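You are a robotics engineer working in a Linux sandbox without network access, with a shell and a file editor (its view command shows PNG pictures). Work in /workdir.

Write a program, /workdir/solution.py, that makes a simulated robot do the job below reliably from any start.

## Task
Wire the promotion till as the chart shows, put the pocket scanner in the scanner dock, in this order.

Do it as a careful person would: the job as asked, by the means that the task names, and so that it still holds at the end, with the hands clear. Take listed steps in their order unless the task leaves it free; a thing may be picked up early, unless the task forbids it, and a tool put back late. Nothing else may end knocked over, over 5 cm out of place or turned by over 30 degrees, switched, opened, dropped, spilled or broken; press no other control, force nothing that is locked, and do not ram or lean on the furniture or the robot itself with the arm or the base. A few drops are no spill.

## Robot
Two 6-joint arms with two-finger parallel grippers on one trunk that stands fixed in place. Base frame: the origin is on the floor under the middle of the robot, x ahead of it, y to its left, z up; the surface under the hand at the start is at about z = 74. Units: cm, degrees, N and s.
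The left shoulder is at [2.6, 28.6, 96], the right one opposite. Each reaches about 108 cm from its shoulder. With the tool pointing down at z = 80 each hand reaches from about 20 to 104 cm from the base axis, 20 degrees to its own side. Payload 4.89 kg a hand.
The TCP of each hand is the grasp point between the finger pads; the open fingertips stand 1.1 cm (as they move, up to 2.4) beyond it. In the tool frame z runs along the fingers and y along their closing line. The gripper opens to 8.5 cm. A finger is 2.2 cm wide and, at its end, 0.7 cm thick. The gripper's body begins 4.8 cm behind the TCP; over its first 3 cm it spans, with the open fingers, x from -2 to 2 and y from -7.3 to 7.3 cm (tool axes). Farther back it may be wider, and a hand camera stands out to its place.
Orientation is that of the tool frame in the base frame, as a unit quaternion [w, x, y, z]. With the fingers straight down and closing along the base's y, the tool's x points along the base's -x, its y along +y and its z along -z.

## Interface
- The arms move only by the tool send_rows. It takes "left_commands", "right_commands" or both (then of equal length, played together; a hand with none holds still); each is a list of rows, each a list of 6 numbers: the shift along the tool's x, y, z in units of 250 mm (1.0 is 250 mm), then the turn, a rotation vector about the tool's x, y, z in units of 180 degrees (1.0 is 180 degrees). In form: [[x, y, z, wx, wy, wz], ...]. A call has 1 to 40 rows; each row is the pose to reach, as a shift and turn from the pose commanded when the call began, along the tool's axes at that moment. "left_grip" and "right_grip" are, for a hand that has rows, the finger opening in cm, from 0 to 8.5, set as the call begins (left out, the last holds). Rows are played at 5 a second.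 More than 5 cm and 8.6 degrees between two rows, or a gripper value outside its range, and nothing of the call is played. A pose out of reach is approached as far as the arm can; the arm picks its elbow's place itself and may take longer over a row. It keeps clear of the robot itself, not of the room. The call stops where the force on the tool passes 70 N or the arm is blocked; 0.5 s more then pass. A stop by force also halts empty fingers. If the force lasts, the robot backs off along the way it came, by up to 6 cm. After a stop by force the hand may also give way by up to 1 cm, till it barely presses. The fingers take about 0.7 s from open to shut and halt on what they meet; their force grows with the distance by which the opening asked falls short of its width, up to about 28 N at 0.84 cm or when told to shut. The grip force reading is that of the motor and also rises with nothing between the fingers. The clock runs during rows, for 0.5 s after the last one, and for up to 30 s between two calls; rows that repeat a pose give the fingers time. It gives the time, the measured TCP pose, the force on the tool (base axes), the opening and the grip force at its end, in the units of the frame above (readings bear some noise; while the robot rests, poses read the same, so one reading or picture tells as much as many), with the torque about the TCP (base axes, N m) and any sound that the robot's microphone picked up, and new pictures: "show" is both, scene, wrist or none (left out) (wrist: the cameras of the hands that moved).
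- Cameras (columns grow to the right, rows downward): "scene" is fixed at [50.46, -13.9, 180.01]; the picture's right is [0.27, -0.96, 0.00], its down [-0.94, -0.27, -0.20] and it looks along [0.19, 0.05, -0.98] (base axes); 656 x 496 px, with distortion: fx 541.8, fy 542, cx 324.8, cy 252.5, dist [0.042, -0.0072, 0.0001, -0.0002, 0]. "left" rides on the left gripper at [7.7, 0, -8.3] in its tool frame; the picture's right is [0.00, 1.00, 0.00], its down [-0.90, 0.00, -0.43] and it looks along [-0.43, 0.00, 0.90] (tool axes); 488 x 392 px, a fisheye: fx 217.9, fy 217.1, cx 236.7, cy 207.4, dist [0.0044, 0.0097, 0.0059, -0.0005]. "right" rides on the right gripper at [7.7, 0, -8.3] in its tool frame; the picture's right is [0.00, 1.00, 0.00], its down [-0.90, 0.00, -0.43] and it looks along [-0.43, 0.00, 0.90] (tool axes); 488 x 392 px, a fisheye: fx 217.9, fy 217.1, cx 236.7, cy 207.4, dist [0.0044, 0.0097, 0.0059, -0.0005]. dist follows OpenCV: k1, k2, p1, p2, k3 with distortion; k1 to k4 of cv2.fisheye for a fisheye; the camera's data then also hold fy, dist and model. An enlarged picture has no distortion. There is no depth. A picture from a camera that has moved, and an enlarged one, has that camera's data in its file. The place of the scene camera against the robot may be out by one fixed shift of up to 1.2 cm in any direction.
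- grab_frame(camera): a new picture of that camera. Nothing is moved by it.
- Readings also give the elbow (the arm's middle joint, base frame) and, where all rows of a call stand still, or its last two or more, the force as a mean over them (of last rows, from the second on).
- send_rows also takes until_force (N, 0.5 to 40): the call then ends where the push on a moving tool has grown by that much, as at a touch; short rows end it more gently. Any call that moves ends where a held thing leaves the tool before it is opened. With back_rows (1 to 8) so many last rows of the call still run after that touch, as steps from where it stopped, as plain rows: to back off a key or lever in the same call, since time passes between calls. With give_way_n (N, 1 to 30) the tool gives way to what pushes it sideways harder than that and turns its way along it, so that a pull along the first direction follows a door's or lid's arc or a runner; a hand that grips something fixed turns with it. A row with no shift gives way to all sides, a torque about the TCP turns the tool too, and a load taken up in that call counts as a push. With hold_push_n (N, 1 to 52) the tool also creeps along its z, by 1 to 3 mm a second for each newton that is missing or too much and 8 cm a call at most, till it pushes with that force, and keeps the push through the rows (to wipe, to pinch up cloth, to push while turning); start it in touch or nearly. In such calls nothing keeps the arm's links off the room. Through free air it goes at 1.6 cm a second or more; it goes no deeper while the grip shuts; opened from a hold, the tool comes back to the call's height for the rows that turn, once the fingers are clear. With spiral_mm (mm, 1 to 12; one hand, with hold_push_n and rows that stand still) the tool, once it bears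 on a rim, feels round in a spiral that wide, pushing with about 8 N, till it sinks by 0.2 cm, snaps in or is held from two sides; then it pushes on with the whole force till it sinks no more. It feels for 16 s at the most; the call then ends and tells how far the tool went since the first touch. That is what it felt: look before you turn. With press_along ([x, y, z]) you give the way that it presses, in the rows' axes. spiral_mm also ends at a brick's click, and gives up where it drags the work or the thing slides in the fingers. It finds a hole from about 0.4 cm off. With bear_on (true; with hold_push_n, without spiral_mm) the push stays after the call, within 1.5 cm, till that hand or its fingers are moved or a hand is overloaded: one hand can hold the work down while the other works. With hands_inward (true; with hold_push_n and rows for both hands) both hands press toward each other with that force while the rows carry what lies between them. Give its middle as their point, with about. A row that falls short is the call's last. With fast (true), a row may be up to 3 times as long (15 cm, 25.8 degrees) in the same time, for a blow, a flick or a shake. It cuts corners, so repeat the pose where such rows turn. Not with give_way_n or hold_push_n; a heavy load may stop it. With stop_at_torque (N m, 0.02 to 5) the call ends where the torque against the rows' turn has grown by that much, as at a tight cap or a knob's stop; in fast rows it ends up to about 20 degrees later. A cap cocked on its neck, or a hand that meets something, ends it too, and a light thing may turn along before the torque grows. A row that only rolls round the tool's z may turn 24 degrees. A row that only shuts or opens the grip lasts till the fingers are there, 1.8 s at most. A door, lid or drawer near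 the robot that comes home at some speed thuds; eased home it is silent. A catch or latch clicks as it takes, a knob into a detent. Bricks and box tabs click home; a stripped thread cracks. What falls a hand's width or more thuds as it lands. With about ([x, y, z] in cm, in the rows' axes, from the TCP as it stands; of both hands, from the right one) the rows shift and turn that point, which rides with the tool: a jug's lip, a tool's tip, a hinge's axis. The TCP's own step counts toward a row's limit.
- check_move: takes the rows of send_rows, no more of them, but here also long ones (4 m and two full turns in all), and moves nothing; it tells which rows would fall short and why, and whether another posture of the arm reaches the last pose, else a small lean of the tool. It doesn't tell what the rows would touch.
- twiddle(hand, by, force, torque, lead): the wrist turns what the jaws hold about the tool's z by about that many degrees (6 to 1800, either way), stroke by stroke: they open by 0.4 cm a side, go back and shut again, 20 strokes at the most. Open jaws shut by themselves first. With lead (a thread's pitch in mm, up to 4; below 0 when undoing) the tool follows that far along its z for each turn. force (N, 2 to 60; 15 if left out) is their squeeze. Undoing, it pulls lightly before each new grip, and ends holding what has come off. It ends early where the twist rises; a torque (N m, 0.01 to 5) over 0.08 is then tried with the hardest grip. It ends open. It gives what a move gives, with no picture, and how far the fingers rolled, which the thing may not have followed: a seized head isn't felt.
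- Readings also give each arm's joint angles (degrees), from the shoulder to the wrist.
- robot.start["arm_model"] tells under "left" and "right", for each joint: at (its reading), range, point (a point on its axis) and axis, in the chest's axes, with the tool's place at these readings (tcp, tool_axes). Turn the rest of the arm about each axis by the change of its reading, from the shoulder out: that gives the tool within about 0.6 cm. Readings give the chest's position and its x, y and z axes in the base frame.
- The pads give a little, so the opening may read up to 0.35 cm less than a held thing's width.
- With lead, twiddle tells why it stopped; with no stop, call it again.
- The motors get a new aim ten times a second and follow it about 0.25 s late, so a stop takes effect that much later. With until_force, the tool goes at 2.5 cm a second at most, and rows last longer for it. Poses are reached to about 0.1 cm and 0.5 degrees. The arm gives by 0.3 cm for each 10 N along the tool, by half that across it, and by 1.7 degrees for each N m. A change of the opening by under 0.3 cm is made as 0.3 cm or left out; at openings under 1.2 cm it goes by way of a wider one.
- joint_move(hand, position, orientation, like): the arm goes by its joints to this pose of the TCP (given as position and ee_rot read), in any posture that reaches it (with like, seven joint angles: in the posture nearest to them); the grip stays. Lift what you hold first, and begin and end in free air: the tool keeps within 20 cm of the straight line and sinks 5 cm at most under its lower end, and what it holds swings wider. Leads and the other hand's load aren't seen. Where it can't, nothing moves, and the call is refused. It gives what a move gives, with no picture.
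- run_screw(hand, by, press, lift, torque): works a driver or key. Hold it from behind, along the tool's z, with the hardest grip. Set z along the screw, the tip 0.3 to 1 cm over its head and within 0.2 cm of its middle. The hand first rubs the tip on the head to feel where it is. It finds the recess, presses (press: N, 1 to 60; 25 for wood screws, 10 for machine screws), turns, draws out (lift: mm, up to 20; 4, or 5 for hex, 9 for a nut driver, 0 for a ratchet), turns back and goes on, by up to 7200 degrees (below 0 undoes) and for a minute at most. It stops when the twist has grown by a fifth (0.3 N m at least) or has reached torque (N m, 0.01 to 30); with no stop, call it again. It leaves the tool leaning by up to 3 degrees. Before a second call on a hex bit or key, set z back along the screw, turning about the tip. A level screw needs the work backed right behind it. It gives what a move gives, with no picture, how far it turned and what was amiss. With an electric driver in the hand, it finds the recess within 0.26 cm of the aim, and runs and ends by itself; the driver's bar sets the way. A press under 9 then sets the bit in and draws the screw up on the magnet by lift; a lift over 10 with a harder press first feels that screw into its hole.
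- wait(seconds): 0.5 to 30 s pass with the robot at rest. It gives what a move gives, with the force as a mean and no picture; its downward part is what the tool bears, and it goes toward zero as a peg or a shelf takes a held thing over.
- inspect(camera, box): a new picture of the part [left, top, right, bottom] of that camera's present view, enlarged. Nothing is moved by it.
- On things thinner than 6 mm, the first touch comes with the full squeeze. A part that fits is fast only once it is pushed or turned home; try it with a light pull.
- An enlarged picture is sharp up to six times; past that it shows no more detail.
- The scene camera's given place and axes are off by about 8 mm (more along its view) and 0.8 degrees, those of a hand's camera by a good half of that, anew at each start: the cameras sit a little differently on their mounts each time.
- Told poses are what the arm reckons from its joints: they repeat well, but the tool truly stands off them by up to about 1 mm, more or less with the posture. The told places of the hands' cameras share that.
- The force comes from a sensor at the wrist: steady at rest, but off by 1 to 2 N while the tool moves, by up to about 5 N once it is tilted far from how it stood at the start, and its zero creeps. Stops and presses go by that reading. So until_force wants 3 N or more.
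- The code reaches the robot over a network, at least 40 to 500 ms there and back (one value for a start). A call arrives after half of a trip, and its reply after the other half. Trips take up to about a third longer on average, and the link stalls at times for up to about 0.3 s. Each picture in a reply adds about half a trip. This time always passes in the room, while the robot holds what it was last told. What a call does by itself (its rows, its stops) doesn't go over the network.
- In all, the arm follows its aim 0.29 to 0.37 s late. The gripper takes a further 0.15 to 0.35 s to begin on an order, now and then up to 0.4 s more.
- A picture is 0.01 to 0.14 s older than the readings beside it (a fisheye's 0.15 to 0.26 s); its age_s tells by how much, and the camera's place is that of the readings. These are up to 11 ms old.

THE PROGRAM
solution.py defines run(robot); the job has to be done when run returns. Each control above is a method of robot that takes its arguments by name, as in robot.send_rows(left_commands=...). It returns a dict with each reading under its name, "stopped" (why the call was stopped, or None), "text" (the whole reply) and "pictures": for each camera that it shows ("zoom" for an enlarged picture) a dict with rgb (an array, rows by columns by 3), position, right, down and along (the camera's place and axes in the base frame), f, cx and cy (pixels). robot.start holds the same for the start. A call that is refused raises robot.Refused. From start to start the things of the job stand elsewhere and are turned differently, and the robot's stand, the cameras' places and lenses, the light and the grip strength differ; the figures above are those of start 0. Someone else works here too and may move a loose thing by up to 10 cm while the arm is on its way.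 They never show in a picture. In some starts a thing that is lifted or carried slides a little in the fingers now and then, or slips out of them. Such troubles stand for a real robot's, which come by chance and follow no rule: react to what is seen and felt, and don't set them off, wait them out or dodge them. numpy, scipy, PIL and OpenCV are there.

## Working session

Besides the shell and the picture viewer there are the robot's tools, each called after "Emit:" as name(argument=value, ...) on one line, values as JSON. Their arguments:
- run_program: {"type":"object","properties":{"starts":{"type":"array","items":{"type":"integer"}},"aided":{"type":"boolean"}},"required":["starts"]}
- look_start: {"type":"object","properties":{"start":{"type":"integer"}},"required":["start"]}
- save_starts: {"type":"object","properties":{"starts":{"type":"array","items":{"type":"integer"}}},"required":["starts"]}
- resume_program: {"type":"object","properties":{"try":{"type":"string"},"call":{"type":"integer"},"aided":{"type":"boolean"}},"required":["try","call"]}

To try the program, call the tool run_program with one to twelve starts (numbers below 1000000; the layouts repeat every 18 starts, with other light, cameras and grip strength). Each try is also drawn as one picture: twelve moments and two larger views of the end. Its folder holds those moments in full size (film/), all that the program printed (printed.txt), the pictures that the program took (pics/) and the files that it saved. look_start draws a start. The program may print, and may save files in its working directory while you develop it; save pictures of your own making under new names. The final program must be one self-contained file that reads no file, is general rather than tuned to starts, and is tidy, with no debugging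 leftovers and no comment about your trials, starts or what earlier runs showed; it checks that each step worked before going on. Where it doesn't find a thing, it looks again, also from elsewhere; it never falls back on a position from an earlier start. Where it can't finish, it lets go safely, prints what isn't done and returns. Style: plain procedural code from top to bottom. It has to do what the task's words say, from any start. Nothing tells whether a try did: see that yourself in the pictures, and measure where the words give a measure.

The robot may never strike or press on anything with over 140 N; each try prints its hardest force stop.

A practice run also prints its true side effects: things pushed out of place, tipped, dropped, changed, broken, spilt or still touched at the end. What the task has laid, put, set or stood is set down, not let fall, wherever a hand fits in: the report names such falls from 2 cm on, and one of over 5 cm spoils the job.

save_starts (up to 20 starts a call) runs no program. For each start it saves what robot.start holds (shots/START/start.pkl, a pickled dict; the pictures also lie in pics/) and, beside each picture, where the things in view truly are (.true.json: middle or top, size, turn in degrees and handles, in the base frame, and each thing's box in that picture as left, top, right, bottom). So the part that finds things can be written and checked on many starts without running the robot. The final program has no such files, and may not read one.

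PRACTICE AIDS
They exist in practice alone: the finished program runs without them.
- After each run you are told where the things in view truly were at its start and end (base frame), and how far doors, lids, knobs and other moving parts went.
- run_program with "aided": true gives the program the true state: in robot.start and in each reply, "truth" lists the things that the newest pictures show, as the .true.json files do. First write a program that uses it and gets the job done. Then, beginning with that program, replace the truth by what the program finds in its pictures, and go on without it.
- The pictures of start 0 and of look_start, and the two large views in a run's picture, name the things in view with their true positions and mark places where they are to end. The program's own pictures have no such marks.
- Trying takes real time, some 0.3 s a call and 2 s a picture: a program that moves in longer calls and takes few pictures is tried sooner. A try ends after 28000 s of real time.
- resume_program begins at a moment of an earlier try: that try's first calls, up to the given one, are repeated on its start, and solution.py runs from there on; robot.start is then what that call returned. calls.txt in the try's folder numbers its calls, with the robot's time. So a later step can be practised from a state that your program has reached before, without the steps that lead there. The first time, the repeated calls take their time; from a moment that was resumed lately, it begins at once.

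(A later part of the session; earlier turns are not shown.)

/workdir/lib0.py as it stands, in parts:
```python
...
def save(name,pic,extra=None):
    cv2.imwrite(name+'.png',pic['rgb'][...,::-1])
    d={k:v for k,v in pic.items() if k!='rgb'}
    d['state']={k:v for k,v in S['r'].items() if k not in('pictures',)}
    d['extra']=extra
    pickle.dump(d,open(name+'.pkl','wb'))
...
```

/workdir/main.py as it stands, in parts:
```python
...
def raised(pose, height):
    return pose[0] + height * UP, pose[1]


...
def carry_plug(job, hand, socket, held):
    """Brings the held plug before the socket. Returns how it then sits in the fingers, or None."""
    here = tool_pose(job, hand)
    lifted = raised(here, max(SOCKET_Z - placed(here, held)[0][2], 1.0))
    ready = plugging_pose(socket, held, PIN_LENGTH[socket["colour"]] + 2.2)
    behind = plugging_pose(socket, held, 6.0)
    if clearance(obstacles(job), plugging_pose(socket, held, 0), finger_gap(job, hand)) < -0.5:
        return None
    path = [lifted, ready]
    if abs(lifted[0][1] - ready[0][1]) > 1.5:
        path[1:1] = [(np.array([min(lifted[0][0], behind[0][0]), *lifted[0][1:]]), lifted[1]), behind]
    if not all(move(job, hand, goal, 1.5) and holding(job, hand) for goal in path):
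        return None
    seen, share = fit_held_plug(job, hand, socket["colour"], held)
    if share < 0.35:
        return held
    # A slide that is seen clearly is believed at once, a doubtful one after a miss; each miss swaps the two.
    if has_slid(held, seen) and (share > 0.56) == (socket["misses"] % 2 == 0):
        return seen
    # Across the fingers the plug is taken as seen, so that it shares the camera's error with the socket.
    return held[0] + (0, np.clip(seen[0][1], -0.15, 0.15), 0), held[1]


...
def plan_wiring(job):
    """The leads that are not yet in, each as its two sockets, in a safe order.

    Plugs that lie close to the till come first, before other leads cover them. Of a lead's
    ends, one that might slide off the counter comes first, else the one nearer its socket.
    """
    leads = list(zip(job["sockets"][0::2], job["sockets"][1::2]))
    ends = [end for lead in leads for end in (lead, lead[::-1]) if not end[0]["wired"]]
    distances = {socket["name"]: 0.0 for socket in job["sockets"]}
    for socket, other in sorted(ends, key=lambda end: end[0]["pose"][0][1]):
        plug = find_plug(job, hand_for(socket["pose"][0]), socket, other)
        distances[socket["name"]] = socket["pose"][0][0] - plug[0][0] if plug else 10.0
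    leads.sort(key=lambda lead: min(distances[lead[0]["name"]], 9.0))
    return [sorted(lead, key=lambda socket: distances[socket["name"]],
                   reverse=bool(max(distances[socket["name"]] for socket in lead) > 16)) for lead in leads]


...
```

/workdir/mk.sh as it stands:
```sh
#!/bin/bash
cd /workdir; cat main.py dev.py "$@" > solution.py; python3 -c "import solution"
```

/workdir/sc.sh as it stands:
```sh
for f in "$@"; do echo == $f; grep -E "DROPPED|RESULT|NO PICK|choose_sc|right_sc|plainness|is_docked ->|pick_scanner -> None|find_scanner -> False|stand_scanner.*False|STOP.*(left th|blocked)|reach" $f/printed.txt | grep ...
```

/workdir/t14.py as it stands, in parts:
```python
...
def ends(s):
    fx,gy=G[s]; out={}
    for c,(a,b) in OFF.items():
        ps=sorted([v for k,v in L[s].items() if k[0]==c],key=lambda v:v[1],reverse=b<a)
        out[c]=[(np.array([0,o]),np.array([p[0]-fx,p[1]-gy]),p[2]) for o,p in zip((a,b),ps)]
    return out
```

View /tmp/m.png

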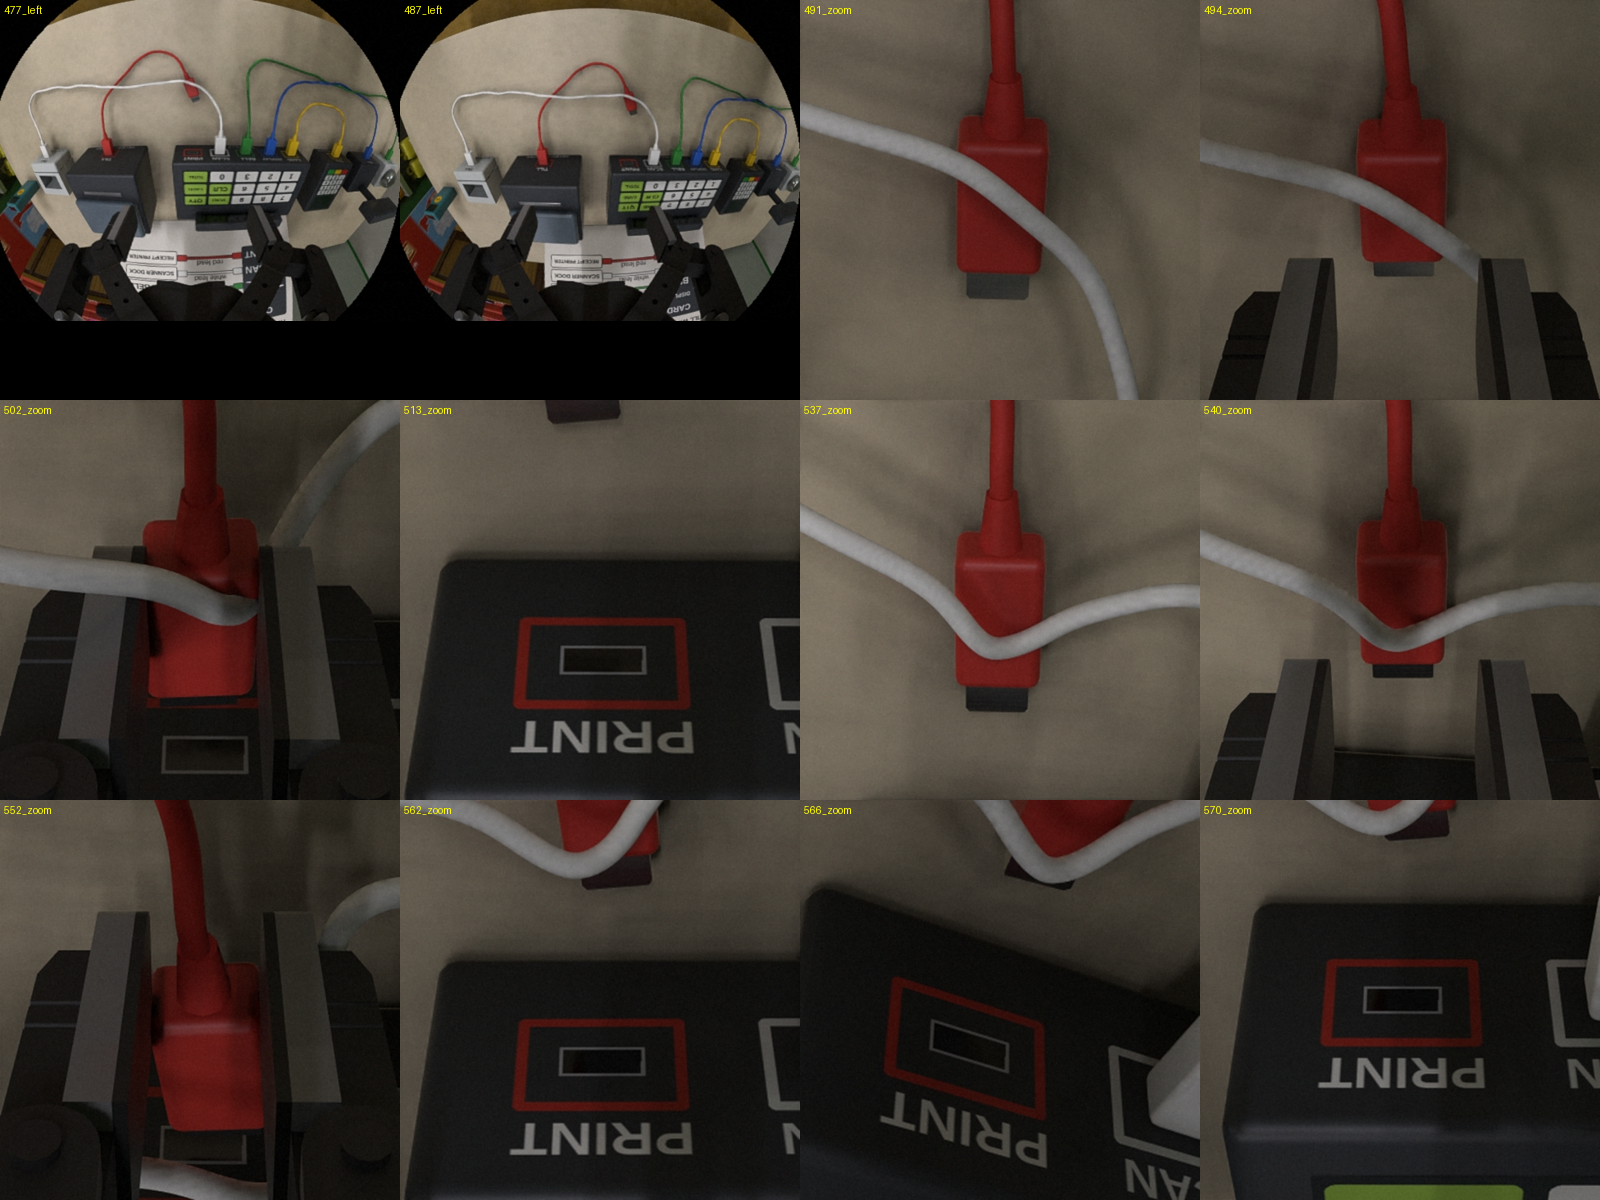

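```bash
cd /workdir && cat t14.py | head -30; python3 t14.py 2>&1 | head -30 | cut -c1-220; for d in runs/01[278]_start*; do n=${d##*start}; echo "$((n%18)) $n $(python3 brief.py $d/printed.txt | sed -n 2p | grep -oE '(CARD|DISPLAY|BELL|SCAN|PRINT)/[a-z] [^;]*[a-zA-Z]' | sed -E 's/^[A-Z]+\///; s/ ok//; s/ \|[0-9]+//g' | tr '\n' ',')"; done | sort -n | cut -c1-150
```

```text
import json,glob,numpy as np
L={}
for s in range(18):
    pl={}
    for f in sorted(glob.glob(f'shots/{s}/pics/*.true.json')):
        d=json.load(open(f))
        ts=d if isinstance(d,list) else d.get('things',d)
        for t in ts:
            if t['name'].endswith('plug'): pl[(t['name'].split()[0],round(t['centre'][1],1))]=(t['centre'][0],t['centre'][1],t['yaw']+90)
    L[s]=pl
if __name__=='__main__':
    for s in L: print(s,len(L[s]))
G={0:(81,3),1:(91,18),2:(81,18),3:(81,23),4:(81,8),5:(81,8),6:(81,18),7:(81,8),8:(81,13),9:(81,23),10:(86,18),11:(81,8),12:(81,13),13:(86,8),14:(86,3),15:(86,13),16:(86,8),17:(91,13)}
OFF={'yellow':(8.4,19.5),'blue':(4.2,30.5),'green':(0,41),'white':(-4.2,-37.5),'red':(-8.4,-22.5)}
def ends(s):
    fx,gy=G[s]; out={}
    for c,(a,b) in OFF.items():
        ps=sorted([v for k,v in L[s].items() if k[0]==c],key=lambda v:v[1],reverse=b<a)
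        out[c]=[(np.array([0,o]),np.array([p[0]-fx,p[1]-gy]),p[2]) for o,p in zip((a,b),ps)]
    return out
0 10
1 10
2 10
3 10
4 10
5 10
6 10
7 10
8 10
9 10
10 10
11 10
12 10
13 10
14 10
15 10
16 10
17 10
0 36 w,y,b,g,r LEFT carry:F stand:F stand:F docked:T,
0 36 w,y,b,g,r docked:T,
0 54 w,y,b,g,r docked:T,
1 19 r,w,g,y SIDLET NOCARRY chk(CARD/y)None,y,b docked:T,
1 55 r,g,w SLID[1.46 1.06],y SIDLET NOGRIP NOPICK,y SIDLET,b docked:T,
2 20 g,y,r,b,w docked:T,
2 38 g,y,r,b,w docked:T,
3 21 b,g,w,y chk(CARD/y,r,
4 22 g,y,b,w,r docked:T,
4 58 g,y,b,w,r docked:T,
5 41 w,y SIDLET,b,g,r docked:T,
5 59 w,y SIDLET,b,g,r docked:T,
6 24 b,y,r,g,w docked:T,
7 25 b,w,y,g,r docked:T,
7 61 b,w,y,g,r docked:T,
8 26 b,w,y,g,r docked:T,
8 62 b,w,y,g,r docked:T,
9 27 g,b,r,y,w docked:T,
9 45 g,r,b,y,w docked:T,
10 28 w SLID[1.54 0.34] MISS-0.48 chk(SCAN/w)None,w,r,b,y,g docked:T,
10 64 w,b,r,y,g NOGRIP NOPICK,g docked:T,
11 47 w,r,y,b,g,
11 65 w,r,y,b,g,
12 30 b,y,g,w,r docked:T,
12 66 b,y,g,w,r park:N docked:F park:N docked:F docked:T,
13 31 w,g,b,r,y docked:T,
13 49 w,b,g,r,y docked:T,
14 32 w SLID[-1.66 -2.83] MISS0.42 chk(SCAN/w)None,w SLID[-1.49 -2.87],y,b,g,r docked:T,
15 33 g,w,y,b,r NOPLUG chk(PRINT/r)None NOPLUG,r NOPLUG chk(PRINT/r)None NOPLUG,r NOPLUG chk(PRINT/r)None,
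15 51 g,w,y,b,r MISS-1.07 chk(PRINT/r)None,r SIDLET SLID[-2.28 -4.74] chk(PRINT/r)None,r SIDLET chk(SCAN/w)None,w docked:T,
15 51 g,w,y,b,r NOGRIP NOPICK,r LEFT carry:F stand:F stand:F park:N docked:F pick:N docked:F park:N docked:F docked:T,
15 69 g,w,y,b,r NOCARRY chk(PRINT/r)None,r docked:T,
16 34 r,g,y,w,b docked:T,
16 70 r,g,y,w MISS-0.94 chk(SCAN/w)None,w,b docked:T,
17 35 w,y SIDLET,b,g,r,
17 53 w,y SIDLET,b,g,r,
```

```bash
cd /workdir && python3 - <<'E'
from t14 import *
for s in range(18):
    e=ends(s)
    print(s,' '.join(f"{c[0]}:"+'/'.join(f"({-p[0]:.1f},{p[1]-o[1]:+.1f})" for o,p,_ in e[c]) for c in ('white','red','yellow','blue','green')))
E
python3 - <<'E'
from PIL import Image, ImageDraw
import glob,os
os.chdir('/workdir')
W=488;im=Image.new('RGB',(3*W,392))
for k,d in enumerate(['runs/018_start69','runs/017_start49','runs/017_start38']):
    fs=sorted(glob.glob(d+'/pics/*_right.png')); f=fs[3]
    im.paste(Image.open(f).convert('RGB'),(k*W,0)); ImageDraw.Draw(im).text((k*W+4,4),f,fill=(255,255,0))
im.save('/tmp/m.png')
E
```

```text
0 w:(6.3,+1.2)/(6.6,+1.2) r:(13.2,-9.5)/(5.1,-8.5) y:(8.8,+2.1)/(13.0,+1.0) b:(9.2,+1.7)/(6.5,+1.4) g:(13.3,-0.7)/(14.5,-1.5)
1 w:(5.3,-1.0)/(5.4,-1.0) r:(4.7,-5.8)/(15.4,-0.7) y:(11.2,+2.0)/(10.4,+2.0) b:(11.8,+1.6)/(3.9,-0.7) g:(5.3,+0.5)/(12.6,-0.1)
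2 w:(9.5,-9.8)/(4.3,-9.5) r:(9.0,+0.6)/(6.3,+0.9) y:(5.9,+4.3)/(5.7,+4.3) b:(12.3,+2.3)/(6.4,+1.5) g:(5.6,+1.8)/(10.4,+1.5)
3 w:(8.2,-0.2)/(4.2,+0.0) r:(9.6,-4.6)/(9.9,-4.7) y:(9.2,+1.2)/(8.4,+1.2) b:(5.1,+1.3)/(8.2,+1.1) g:(5.7,+1.5)/(7.6,+1.5)
4 w:(14.5,-0.9)/(7.3,-0.1) r:(10.4,-1.8)/(8.1,-1.7) y:(10.0,-0.4)/(10.8,-0.4) b:(10.0,-0.7)/(12.4,-0.7) g:(8.8,-0.1)/(7.8,-0.2)
5 w:(7.9,-0.8)/(8.9,-0.8) r:(9.5,-2.4)/(6.7,-2.1) y:(13.3,+2.2)/(11.2,+1.9) b:(12.8,+1.7)/(13.2,+1.6) g:(12.4,+0.0)/(8.1,-0.2)
6 w:(12.4,-0.8)/(10.1,-0.7) r:(8.6,-8.0)/(9.6,-7.9) y:(7.3,+3.4)/(10.5,+2.1) b:(5.5,+1.8)/(11.8,+0.9) g:(14.3,+0.5)/(7.6,+0.0)
7 w:(4.5,+1.8)/(4.2,+1.8) r:(12.4,-7.3)/(8.6,-6.8) y:(6.1,+4.2)/(8.4,+4.0) b:(4.0,+0.5)/(11.0,-0.4) g:(15.3,+1.6)/(7.4,+0.8)
8 w:(8.2,+0.5)/(6.7,+0.6) r:(11.4,-2.6)/(9.2,-2.4) y:(9.3,+1.2)/(13.1,+0.6) b:(5.6,-0.3)/(4.5,-0.3) g:(15.9,+0.3)/(21.1,+1.4)
9 w:(12.2,-0.4)/(5.0,+0.4) r:(7.7,-6.0)/(10.8,-5.6) y:(13.7,+3.7)/(7.1,+1.6) b:(7.9,-0.3)/(8.7,-0.4) g:(5.5,-0.2)/(15.2,-1.4)
10 w:(4.4,+2.5)/(14.2,+4.0) r:(6.1,-7.6)/(6.3,-7.6) y:(9.9,+1.5)/(7.5,+1.3) b:(6.2,+1.7)/(6.3,+1.7) g:(13.2,-6.1)/(17.3,-6.8)
11 w:(6.7,+1.4)/(6.4,+1.4) r:(7.5,+0.4)/(11.8,+1.2) y:(8.0,+0.2)/(5.0,-0.2) b:(15.5,+2.1)/(9.7,+1.5) g:(13.3,+1.7)/(14.7,+1.0)
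12 w:(15.1,+1.5)/(8.1,+2.2) r:(14.0,-4.3)/(6.4,-2.0) y:(7.1,+3.5)/(10.3,+3.0) b:(4.5,+2.5)/(10.1,+1.9) g:(15.7,+2.1)/(9.8,+1.5)
13 w:(4.7,-7.9)/(2.1,-7.8) r:(7.9,+0.3)/(7.1,+1.7) y:(11.3,+3.8)/(7.4,+3.1) b:(7.7,-0.0)/(5.9,-0.1) g:(7.6,-0.8)/(6.8,-0.8)
14 w:(5.5,-0.7)/(8.4,-0.5) r:(12.8,-4.3)/(7.4,-2.2) y:(9.4,+1.5)/(6.9,+1.2) b:(15.5,+0.7)/(4.4,-1.7) g:(12.8,-0.5)/(9.0,-0.7)
15 w:(8.6,-9.8)/(-0.8,-8.4) r:(10.0,-0.5)/(7.9,-0.3) y:(10.8,+1.9)/(13.1,+1.3) b:(12.5,+1.0)/(4.6,-1.3) g:(5.3,+1.7)/(10.7,+1.3)
16 w:(6.5,+0.0)/(6.5,+0.0) r:(3.7,-6.0)/(6.9,-5.6) y:(5.6,+2.5)/(10.1,+1.5) b:(9.0,+0.4)/(4.4,-0.5) g:(4.4,-0.9)/(5.9,-0.9)
17 w:(4.7,-10.2)/(-5.0,-8.8) r:(9.8,-0.9)/(10.2,-0.9) y:(8.4,+1.1)/(9.7,+1.2) b:(10.3,+2.2)/(8.3,+1.7) g:(13.7,+0.1)/(5.7,-0.7)
```

View /tmp/m.png

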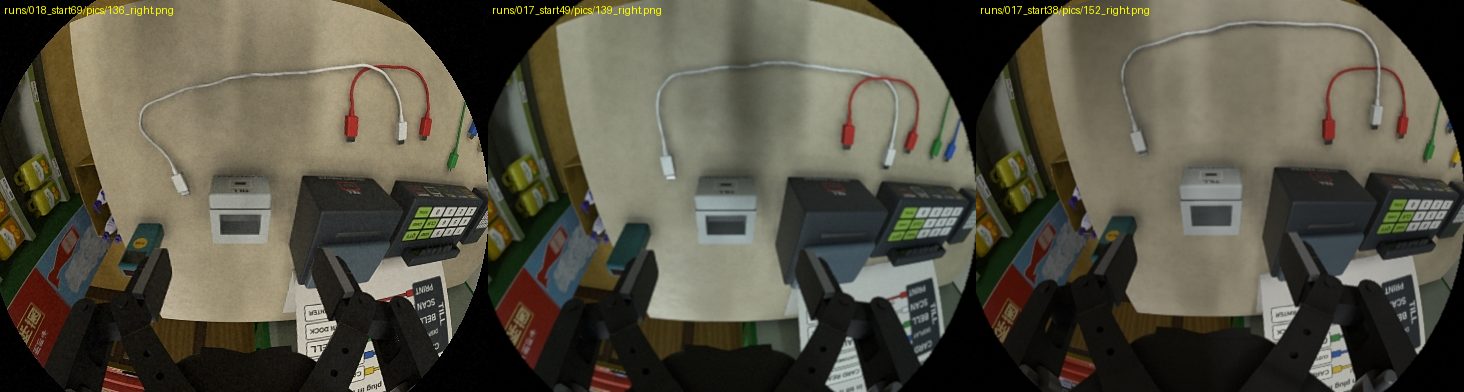

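```bash
cd /workdir && f(){ grep -E "^\[($2)\|" runs/018_start$1/printed.txt | grep -v -E "lower_onto|find_plug|plug_in|pick_plug" | cut -c1-170; echo; }; f 59 "17[0-9]|18[0-9]|19[0-3]"; f 59 "21[6-9]|22[0-9]"; f 70 "35[4-9]|36[0-9]|37[0-7]"; f 70 "39[0-9]|40[0-9]|41[0-3]"
```

```text
[170|265] measure_socket right the scanner dock/white -> True <[ 80.93 -29.67  77.  ] [0. 0. 0.]>
[177|273]   fit015 fit_lying_plug white <[ 72.57 -30.37  74.62] [ 1.   2.2 -5.1]> share 0.81 n1 0.1s 
[177|273]   fit016 fit_lying_plug white <[ 72.17 -30.34  74.56] [ 0.6 -0.6 -5.3]> share 0.85 n9 1.0s 
[177|273]   fit017 fit_lying_plug white <[ 72.16 -30.34  74.58] [ 0.5 -0.5 -5.3]> share 0.85 n7 0.2s 
[180|276]   fit018 fit_lying_plug white <[ 72.14 -30.35  74.55] [ 1.4 -0.6 -5. ]> share 0.81 n1 0.2s 
[180|276]   fit019 fit_lying_plug white <[ 72.14 -30.35  74.56] [ 1.2 -0.6 -5.1]> share 0.83 n9 0.9s 
[180|276]   fit020 fit_lying_plug white <[ 72.22 -30.35  74.52] [ 2.1  1.  -5. ]> share 0.82 n7 0.2s 
[180|276] hover_over_plug right white -> <[ 72.08 -30.34  74.63] [ 1.4 -0.6 -5. ]> 
[183|280]    send right 5 [] at [71.21, -30.4, 76.78] F [-0.1, 0.2, 0.8] gap 2.36 0.1
[184|282] grip_plug right False -> <[-0.23  0.    2.33] [-179.9  -15.2  179.6]> 1.61
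[187|285]   fit021 fit_held_plug white <[ 76.84 -29.75  76.54] [ 0.1 -7.8 -0.4]> share 0.59 n1 0.1s 
[187|285] fit_held_plug right white -> (<[-0.53 -0.11  2.89] [ 180.    -7.5 -179.9]>, 0.59) 
[187|285] slid? [-0.05  0.81] False
[187|285] carry_plug right the scanner dock/white -> <[-0.23 -0.11  2.33] [-179.9  -15.2  179.6]> 
[189|292]    send right 24 ['STOP19 the force on the tool '] at [78.27, -29.5, 79.23] F [-0.4, -0.4, -0.9] gap 1.61 42.7
[189|292] push_home right the scanner dock/white -> False rel [-0.44  0.05  0.04] heldy -0.11
[191|297]    send right 4 [] at [73.68, -29.53, 76.87] F [1.0, -0.1, 1.1] gap 1.61 42.5
[191|297] put_plug_down right the scanner dock/white -> None 

[216|330]   fit027 fit_lying_plug white <[ 74.48 -29.69  74.6 ] [ 0.   0.2 -0.7]> share 0.90 n1 0.1s 
[216|330]   fit028 fit_lying_plug white <[ 74.48 -29.69  74.6 ] [-0.3  0.3 -0.7]> share 0.92 n9 0.4s 
[216|330]   fit029 fit_lying_plug white <[ 74.5  -29.69  74.58] [-0.1  0.2 -0.7]> share 0.90 n7 0.2s 
[216|330] hover_over_plug right white -> <[ 74.48 -29.69  74.6 ] [ 0.   0.2 -0.7]> 
[219|335]    send right 5 [] at [73.59, -29.76, 76.66] F [0.4, 0.0, 1.3] gap 2.33 0.0
[220|336] grip_plug right False -> <[-0.34  0.    2.21] [ 180.   -14.8 -180. ]> 1.64
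[223|340]   fit030 fit_held_plug white <[ 76.87 -29.71  76.78] [-0.1 -0.5 -0.2]> share 0.39 n1 0.1s 
[223|340]   fit031 fit_held_plug white <[ 77.   -29.74  76.5 ] [-0.1 -9.4 -0.1]> share 0.63 n9 0.6s 
[223|340] fit_held_plug right white -> (<[-0.77 -0.13  2.84] [-180.    -5.8 -180. ]>, 0.63) 
[223|340] slid? [-0.32  0.61] False
[223|340] carry_plug right the scanner dock/white -> <[-0.34 -0.13  2.21] [ 180.   -14.8 -180. ]> 
[225|348]    send right 24 ['heard: snap'] at [78.73, -29.57, 79.08] F [-20.3, -0.1, 4.7] gap 1.61 42.8
[225|348] push_home right the scanner dock/white -> True rel [ 0.01 -0.06  0.01] heldy -0.13

[354|540] measure_socket left the till's SCAN socket/white -> True <[85.99  3.71 77.  ] [0.  0.  0.1]>
[361|548]   fit052 fit_lying_plug white <[79.59  3.62 74.62] [-0.2  0.  -0.2]> share 1.00 n1 0.0s 
[361|548]   fit053 fit_lying_plug white <[79.58  3.62 74.63] [-0.2  0.  -0.2]> share 1.00 n7 0.2s 
[364|550]   fit054 fit_lying_plug white <[79.55  3.67 74.64] [-0.3  1.1 -0.5]> share 0.98 n1 0.1s 
[364|550]   fit055 fit_lying_plug white <[79.53  3.67 74.65] [-0.3  1.3 -0.5]> share 0.98 n7 0.5s 
[364|550] hover_over_plug left white -> <[79.56  3.67 74.63] [-0.3  1.1 -0.5]> 
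[367|555]    send left 5 [] at [78.72, 3.71, 76.73] F [0.6, 0.7, -0.3] gap 2.32 0.0
[368|556] grip_plug left False -> <[-0.32 -0.    2.23] [-179.9  -14.9  179.8]> 1.6
[371|560]   fit056 fit_held_plug white <[81.89  3.75 76.73] [-0.3 -6.7 -0.1]> share 0.44 n1 0.2s 
[371|560]   fit057 fit_held_plug white <[81.89  3.75 76.73] [-0.3 -6.7 -0.1]> share 0.44 n9 0.6s 
[371|560] fit_held_plug left white -> (<[-0.67  0.03  2.64] [ 179.9   -8.3 -179.9]>, 0.44) 
[371|560] slid? [-0.51  0.18] False
[371|560] carry_plug left the till's SCAN socket/white -> <[-0.32  0.03  2.23] [-179.9  -14.9  179.8]> 
[373|566]    send left 24 ['STOP14 the force on the tool '] at [82.79, 3.66, 79.1] F [-1.8, 0.7, 0.0] gap 1.6 39.8
[373|566] push_home left the till's SCAN socket/white -> False rel [-0.94 -0.02  0.02] heldy 0.03
[375|570]    send left 4 ['STOP8 the force on the tool '] at [78.7, 3.65, 76.73] F [1.0, 0.5, -0.7] gap 1.6 39.8
[375|570] put_plug_down left the till's SCAN socket/white -> None 

[390|593] measure_socket left the till's SCAN socket/white -> True <[85.99  3.67 77.  ] [0.  0.  0.1]>
[397|601]   fit060 fit_lying_plug white <[79.63  3.59 74.6 ] [-0.2  0.1 -0.6]> share 0.99 n1 0.0s 
[397|601]   fit061 fit_lying_plug white <[79.62  3.59 74.61] [-0.2  0.2 -0.6]> share 0.99 n7 0.2s 
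[400|603]   fit062 fit_lying_plug white <[79.6   3.64 74.65] [-0.3  1.1 -0.8]> share 0.98 n1 0.1s 
[400|603]   fit063 fit_lying_plug white <[79.58  3.64 74.66] [-0.4  1.2 -0.8]> share 0.98 n7 0.2s 
[400|603] hover_over_plug left white -> <[79.62  3.64 74.63] [-0.3  1.1 -0.8]> 
[403|607]    send left 5 [] at [78.76, 3.67, 76.66] F [0.2, 0.8, -1.2] gap 2.28 0.1
[404|609] grip_plug left False -> <[-0.33 -0.    2.18] [-179.9  -15.2  179.7]> 1.6
[407|612]   fit064 fit_held_plug white <[81.54  3.61 76.88] [-0.2 -2.1 -0.1]> share 0.46 n1 0.1s 
[407|612] fit_held_plug left white -> (<[-0.36 -0.04  2.29] [-180.   -12.8 -180. ]>, 0.46) 
[407|612] slid? [0.   0.36] False
[407|612] carry_plug left the till's SCAN socket/white -> <[-0.33 -0.04  2.18] [-179.9  -15.2  179.7]> 
[410|621]    send left 24 ['heard: snap'] at [83.74, 3.72, 79.06] F [-17.6, 4.2, 2.1] gap 1.6 39.5
[410|621] push_home left the till's SCAN socket/white -> True rel [0.01 0.01 0.03] heldy -0.04
```

```bash
cd /workdir && grep -E "scanner|send|plain|is_docked" runs/018_start66/printed.txt | grep -v -E "dock/white|check_move|send (left|right) (5|24) \[(\]|'heard: snap)" | sed -n '22,90p' | grep -v -E "  fit[0-9]+ fit_sc|spot_sc|top_up" | cut -c1-170
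```

```text
[113|177] choose_scanner_grasp -> (0, 2.20, 60) 
[117|184]   fit006 pick_scanner teal <[ 78.16 -39.78  75.36] [22.2 89.8 15.1]> share 0.97 n1 0.0s 
[118|188]    send right 4 [] at [81.65, -40.21, 76.77] F [2.3, 0.4, 0.2] gap 6.64 0.1
[120|192] pick_scanner -> None 
[127|203] fit_scanner [ 85.15 -37.1   79.  ] -> (<[ 88.56 -36.37  75.39] [65.2 89.7 66.4]>, 0.94) 
[128|203] plainness -> 0.00 
[132|210] plainness -> 0.11 
[132|210] find_scanner -> True 
[132|210] clear_scanner -> True 
[527|833] fit_scanner [ 86.05 -36.46  79.  ] -> (<[ 88.54 -36.34  75.41] [-13.2  89.8 -12. ]>, 0.95) 
[528|833] plainness -> 0.00 
[532|841] plainness -> 0.12 
[532|841] find_scanner -> True 
[536|841] choose_scanner_grasp -> (0, 2.20, 80) 
[538|845]    send right  ['right hand out of reach, approached as far as the arm can: row 4 (row 4: joint 3 at its end (1 is at the shoulder); short by 0.3 cm and 0.0 deg
[540|847]   fit081 pick_scanner teal <[ 88.59 -36.32  75.4 ] [-12.   89.8 -10.8]> share 0.97 n1 0.1s 
[541|851]    send right 4 [] at [91.6, -36.31, 76.69] F [2.1, 0.0, 1.4] gap 6.64 0.1
[542|854] pick_scanner -> <[2.75 0.   1.79] [-178.9  -79.8  178.9]> 
[546|866] right_scanner -> True 
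[547|868]    send right 5 ['STOP11 the force on the tool '] at [77.62, -34.6, 76.71] F [0.9, 0.3, 1.6] gap 4.6 40.2
[549|873] park_scanner -> None 
[553|880] is_docked -> False 
[559|888] fit_scanner [ 76.15 -35.26  79.  ] -> (<[ 78.24 -37.8   75.38] [-106.8   87.7   -7.8]>, 0.89) 
[563|895] plainness -> -0.14 
[568|902] plainness -> 0.07 
[568|902] find_scanner -> True 
[569|902] choose_scanner_grasp -> (2, 2.20, -60) 
[573|909]   fit083 pick_scanner teal <[ 78.26 -37.84  75.37] [-110.    87.7  -10.5]> share 0.93 n1 0.0s 
[574|914]    send right 4 [] at [77.58, -34.13, 76.88] F [2.1, 0.8, 2.0] gap 6.6 0.1
[575|916] pick_scanner -> <[-2.37  0.    3.06] [179.8  59.7 179.9]> 
[579|927] right_scanner -> True 
[580|929]    send right 5 ['STOP10 the force on the tool '] at [78.01, -39.02, 82.71] F [-0.5, -0.8, 0.9] gap 4.64 40.7
[582|933] park_scanner -> None 
[586|940] is_docked -> False 
[592|948] fit_scanner [ 76.75 -37.96  79.  ] -> (<[ 78.16 -37.56  78.95] [-0.1 -0.1 91.7]>, 0.86) 
[592|948] find_scanner -> True 
[593|948] choose_scanner_grasp -> (2, 3.20, 20) 
[596|954]   fit085 pick_scanner teal <[ 78.09 -37.66  78.95] [-0.1 -0.2 92. ]> share 0.90 n1 0.0s 
[597|959]    send right 4 [] at [78.07, -37.41, 81.3] F [1.6, 0.3, 2.2] gap 6.64 0.1
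[598|961] pick_scanner -> <[0.58 0.   2.24] [-179.8  -19.8  179.7]> 
[600|968] carry_scanner -> True 
[601|968]   fit086 fit_held_scanner teal <[ 85.73 -32.59  81.7 ] [-0.2 -0.9 -0.1]> share 0.82 n1 0.0s 
[601|968]   fit087 fit_held_scanner teal <[ 85.74 -32.59  81.7 ] [-0.3 -0.9 -0.2]> share 0.82 n12 0.3s 
[601|968] fit_held_scanner -> <[0.58 0.   2.24] [-179.8  -19.8  179.7]> 
[603|973] carry_scanner -> True 
[604|973]   fit088 fit_held_scanner teal <[ 85.74 -24.64  87.71] [ 0.3 -0.1 -0.3]> share 0.79 n1 0.0s 
[604|973]   fit089 fit_held_scanner teal <[ 85.75 -24.64  87.71] [ 0.3 -0.1 -0.4]> share 0.80 n12 0.3s 
[604|973] fit_held_scanner -> <[0.58 0.   2.24] [-179.8  -19.8  179.7]> 
[607|982]    send right 6 ['STOP20 the force on the tool '] at [85.44, -24.53, 83.93] F [-0.7, 0.5, 1.3] gap 4.6 40.4
[607|982] stand_scanner 3.40 -> True 
[613|990]   fit090 is_docked teal <[ 85.59 -24.62  81.65] [ 0.1 -0.1 -0.4]> share 0.64 n1 0.0s 
[613|990] is_docked -> True 
[613|990] dock_scanner -> True 
The till is wired and the scanner is in its dock.
```

```bash
cd /workdir && cp main.py main_018.py && python3 - <<'E'
s=open('main.py').read()
def rep(a,b):
    global s
    assert s.count(a)==1,(a,s.count(a))
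    s=s.replace(a,b)
rep('''    if abs(lifted[0][1] - ready[0][1]) > 1.5:
        path[1:1] = [(np.array([min(lifted[0][0], behind[0][0]), *lifted[0][1:]]), lifted[1]), behind]
''','''    low, high = sorted((lifted[0][1], ready[0][1]))
    if high - low > 1.5:
        back = np.array([min(lifted[0][0], behind[0][0]), *lifted[0][1:]]), lifted[1]
        crosses_lead = any(other["wired"] and low < other["pose"][0][1] < high for other in job["sockets"])
        path = [raised(pose, 2.5 * crosses_lead) for pose in (lifted, back, behind)] + [ready]
''')
rep('''    Plugs that lie close to the till come first, before other leads cover them. Of a lead's
    ends, one that might slide off the counter comes first, else the one nearer its socket.
''','''    Plugs that lie close to the till come first, then short leads before the long ones that
    will run across them. Of a lead's ends, one that might slide off the counter comes first,
    else the one nearer its socket.
''')
rep('''    leads.sort(key=lambda lead: min(distances[lead[0]["name"]], 9.0))
''','''    leads.sort(key=lambda lead: (min(distances[lead[0]["name"]], 7.5),
                                 abs(lead[0]["pose"][0][1] - lead[1]["pose"][0][1])))
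''')
open('main.py','w').write(s)
E
./mk.sh; awk 'length>120' main.py | wc -l; grep -n "def carry_plug" -A28 main.py
```

```text
0
836:def carry_plug(job, hand, socket, held):
837-    """Brings the held plug before the socket. Returns how it then sits in the fingers, or None."""
838-    here = tool_pose(job, hand)
839-    lifted = raised(here, max(SOCKET_Z - placed(here, held)[0][2], 1.0))
840-    ready = plugging_pose(socket, held, PIN_LENGTH[socket["colour"]] + 2.2)
841-    behind = plugging_pose(socket, held, 6.0)
842-    if clearance(obstacles(job), plugging_pose(socket, held, 0), finger_gap(job, hand)) < -0.5:
843-        return None
844-    path = [lifted, ready]
845-    low, high = sorted((lifted[0][1], ready[0][1]))
846-    if high - low > 1.5:
847-        back = np.array([min(lifted[0][0], behind[0][0]), *lifted[0][1:]]), lifted[1]
848-        crosses_lead = any(other["wired"] and low < other["pose"][0][1] < high for other in job["sockets"])
849-        path = [raised(pose, 2.5 * crosses_lead) for pose in (lifted, back, behind)] + [ready]
850-    if not all(move(job, hand, goal, 1.5) and holding(job, hand) for goal in path):
851-        return None
852-    seen, share = fit_held_plug(job, hand, socket["colour"], held)
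853-    if share < 0.35:
854-        return held
855-    # A slide that is seen clearly is believed at once, a doubtful one after a miss; each miss swaps the two.
856-    if has_slid(held, seen) and (share > 0.56) == (socket["misses"] % 2 == 0):
857-        return seen
858-    # Across the fingers the plug is taken as seen, so that it shares the camera's error with the socket.
859-    return held[0] + (0, np.clip(seen[0][1], -0.15, 0.15), 0), held[1]
860-
861-
862-def push_home(job, hand, socket, held):
863-    """Pushes the plug straight into the socket. True if it clicked."""
864-    move(job, hand, plugging_pose(socket, held, -0.6), 0.1, until_force=24)
```

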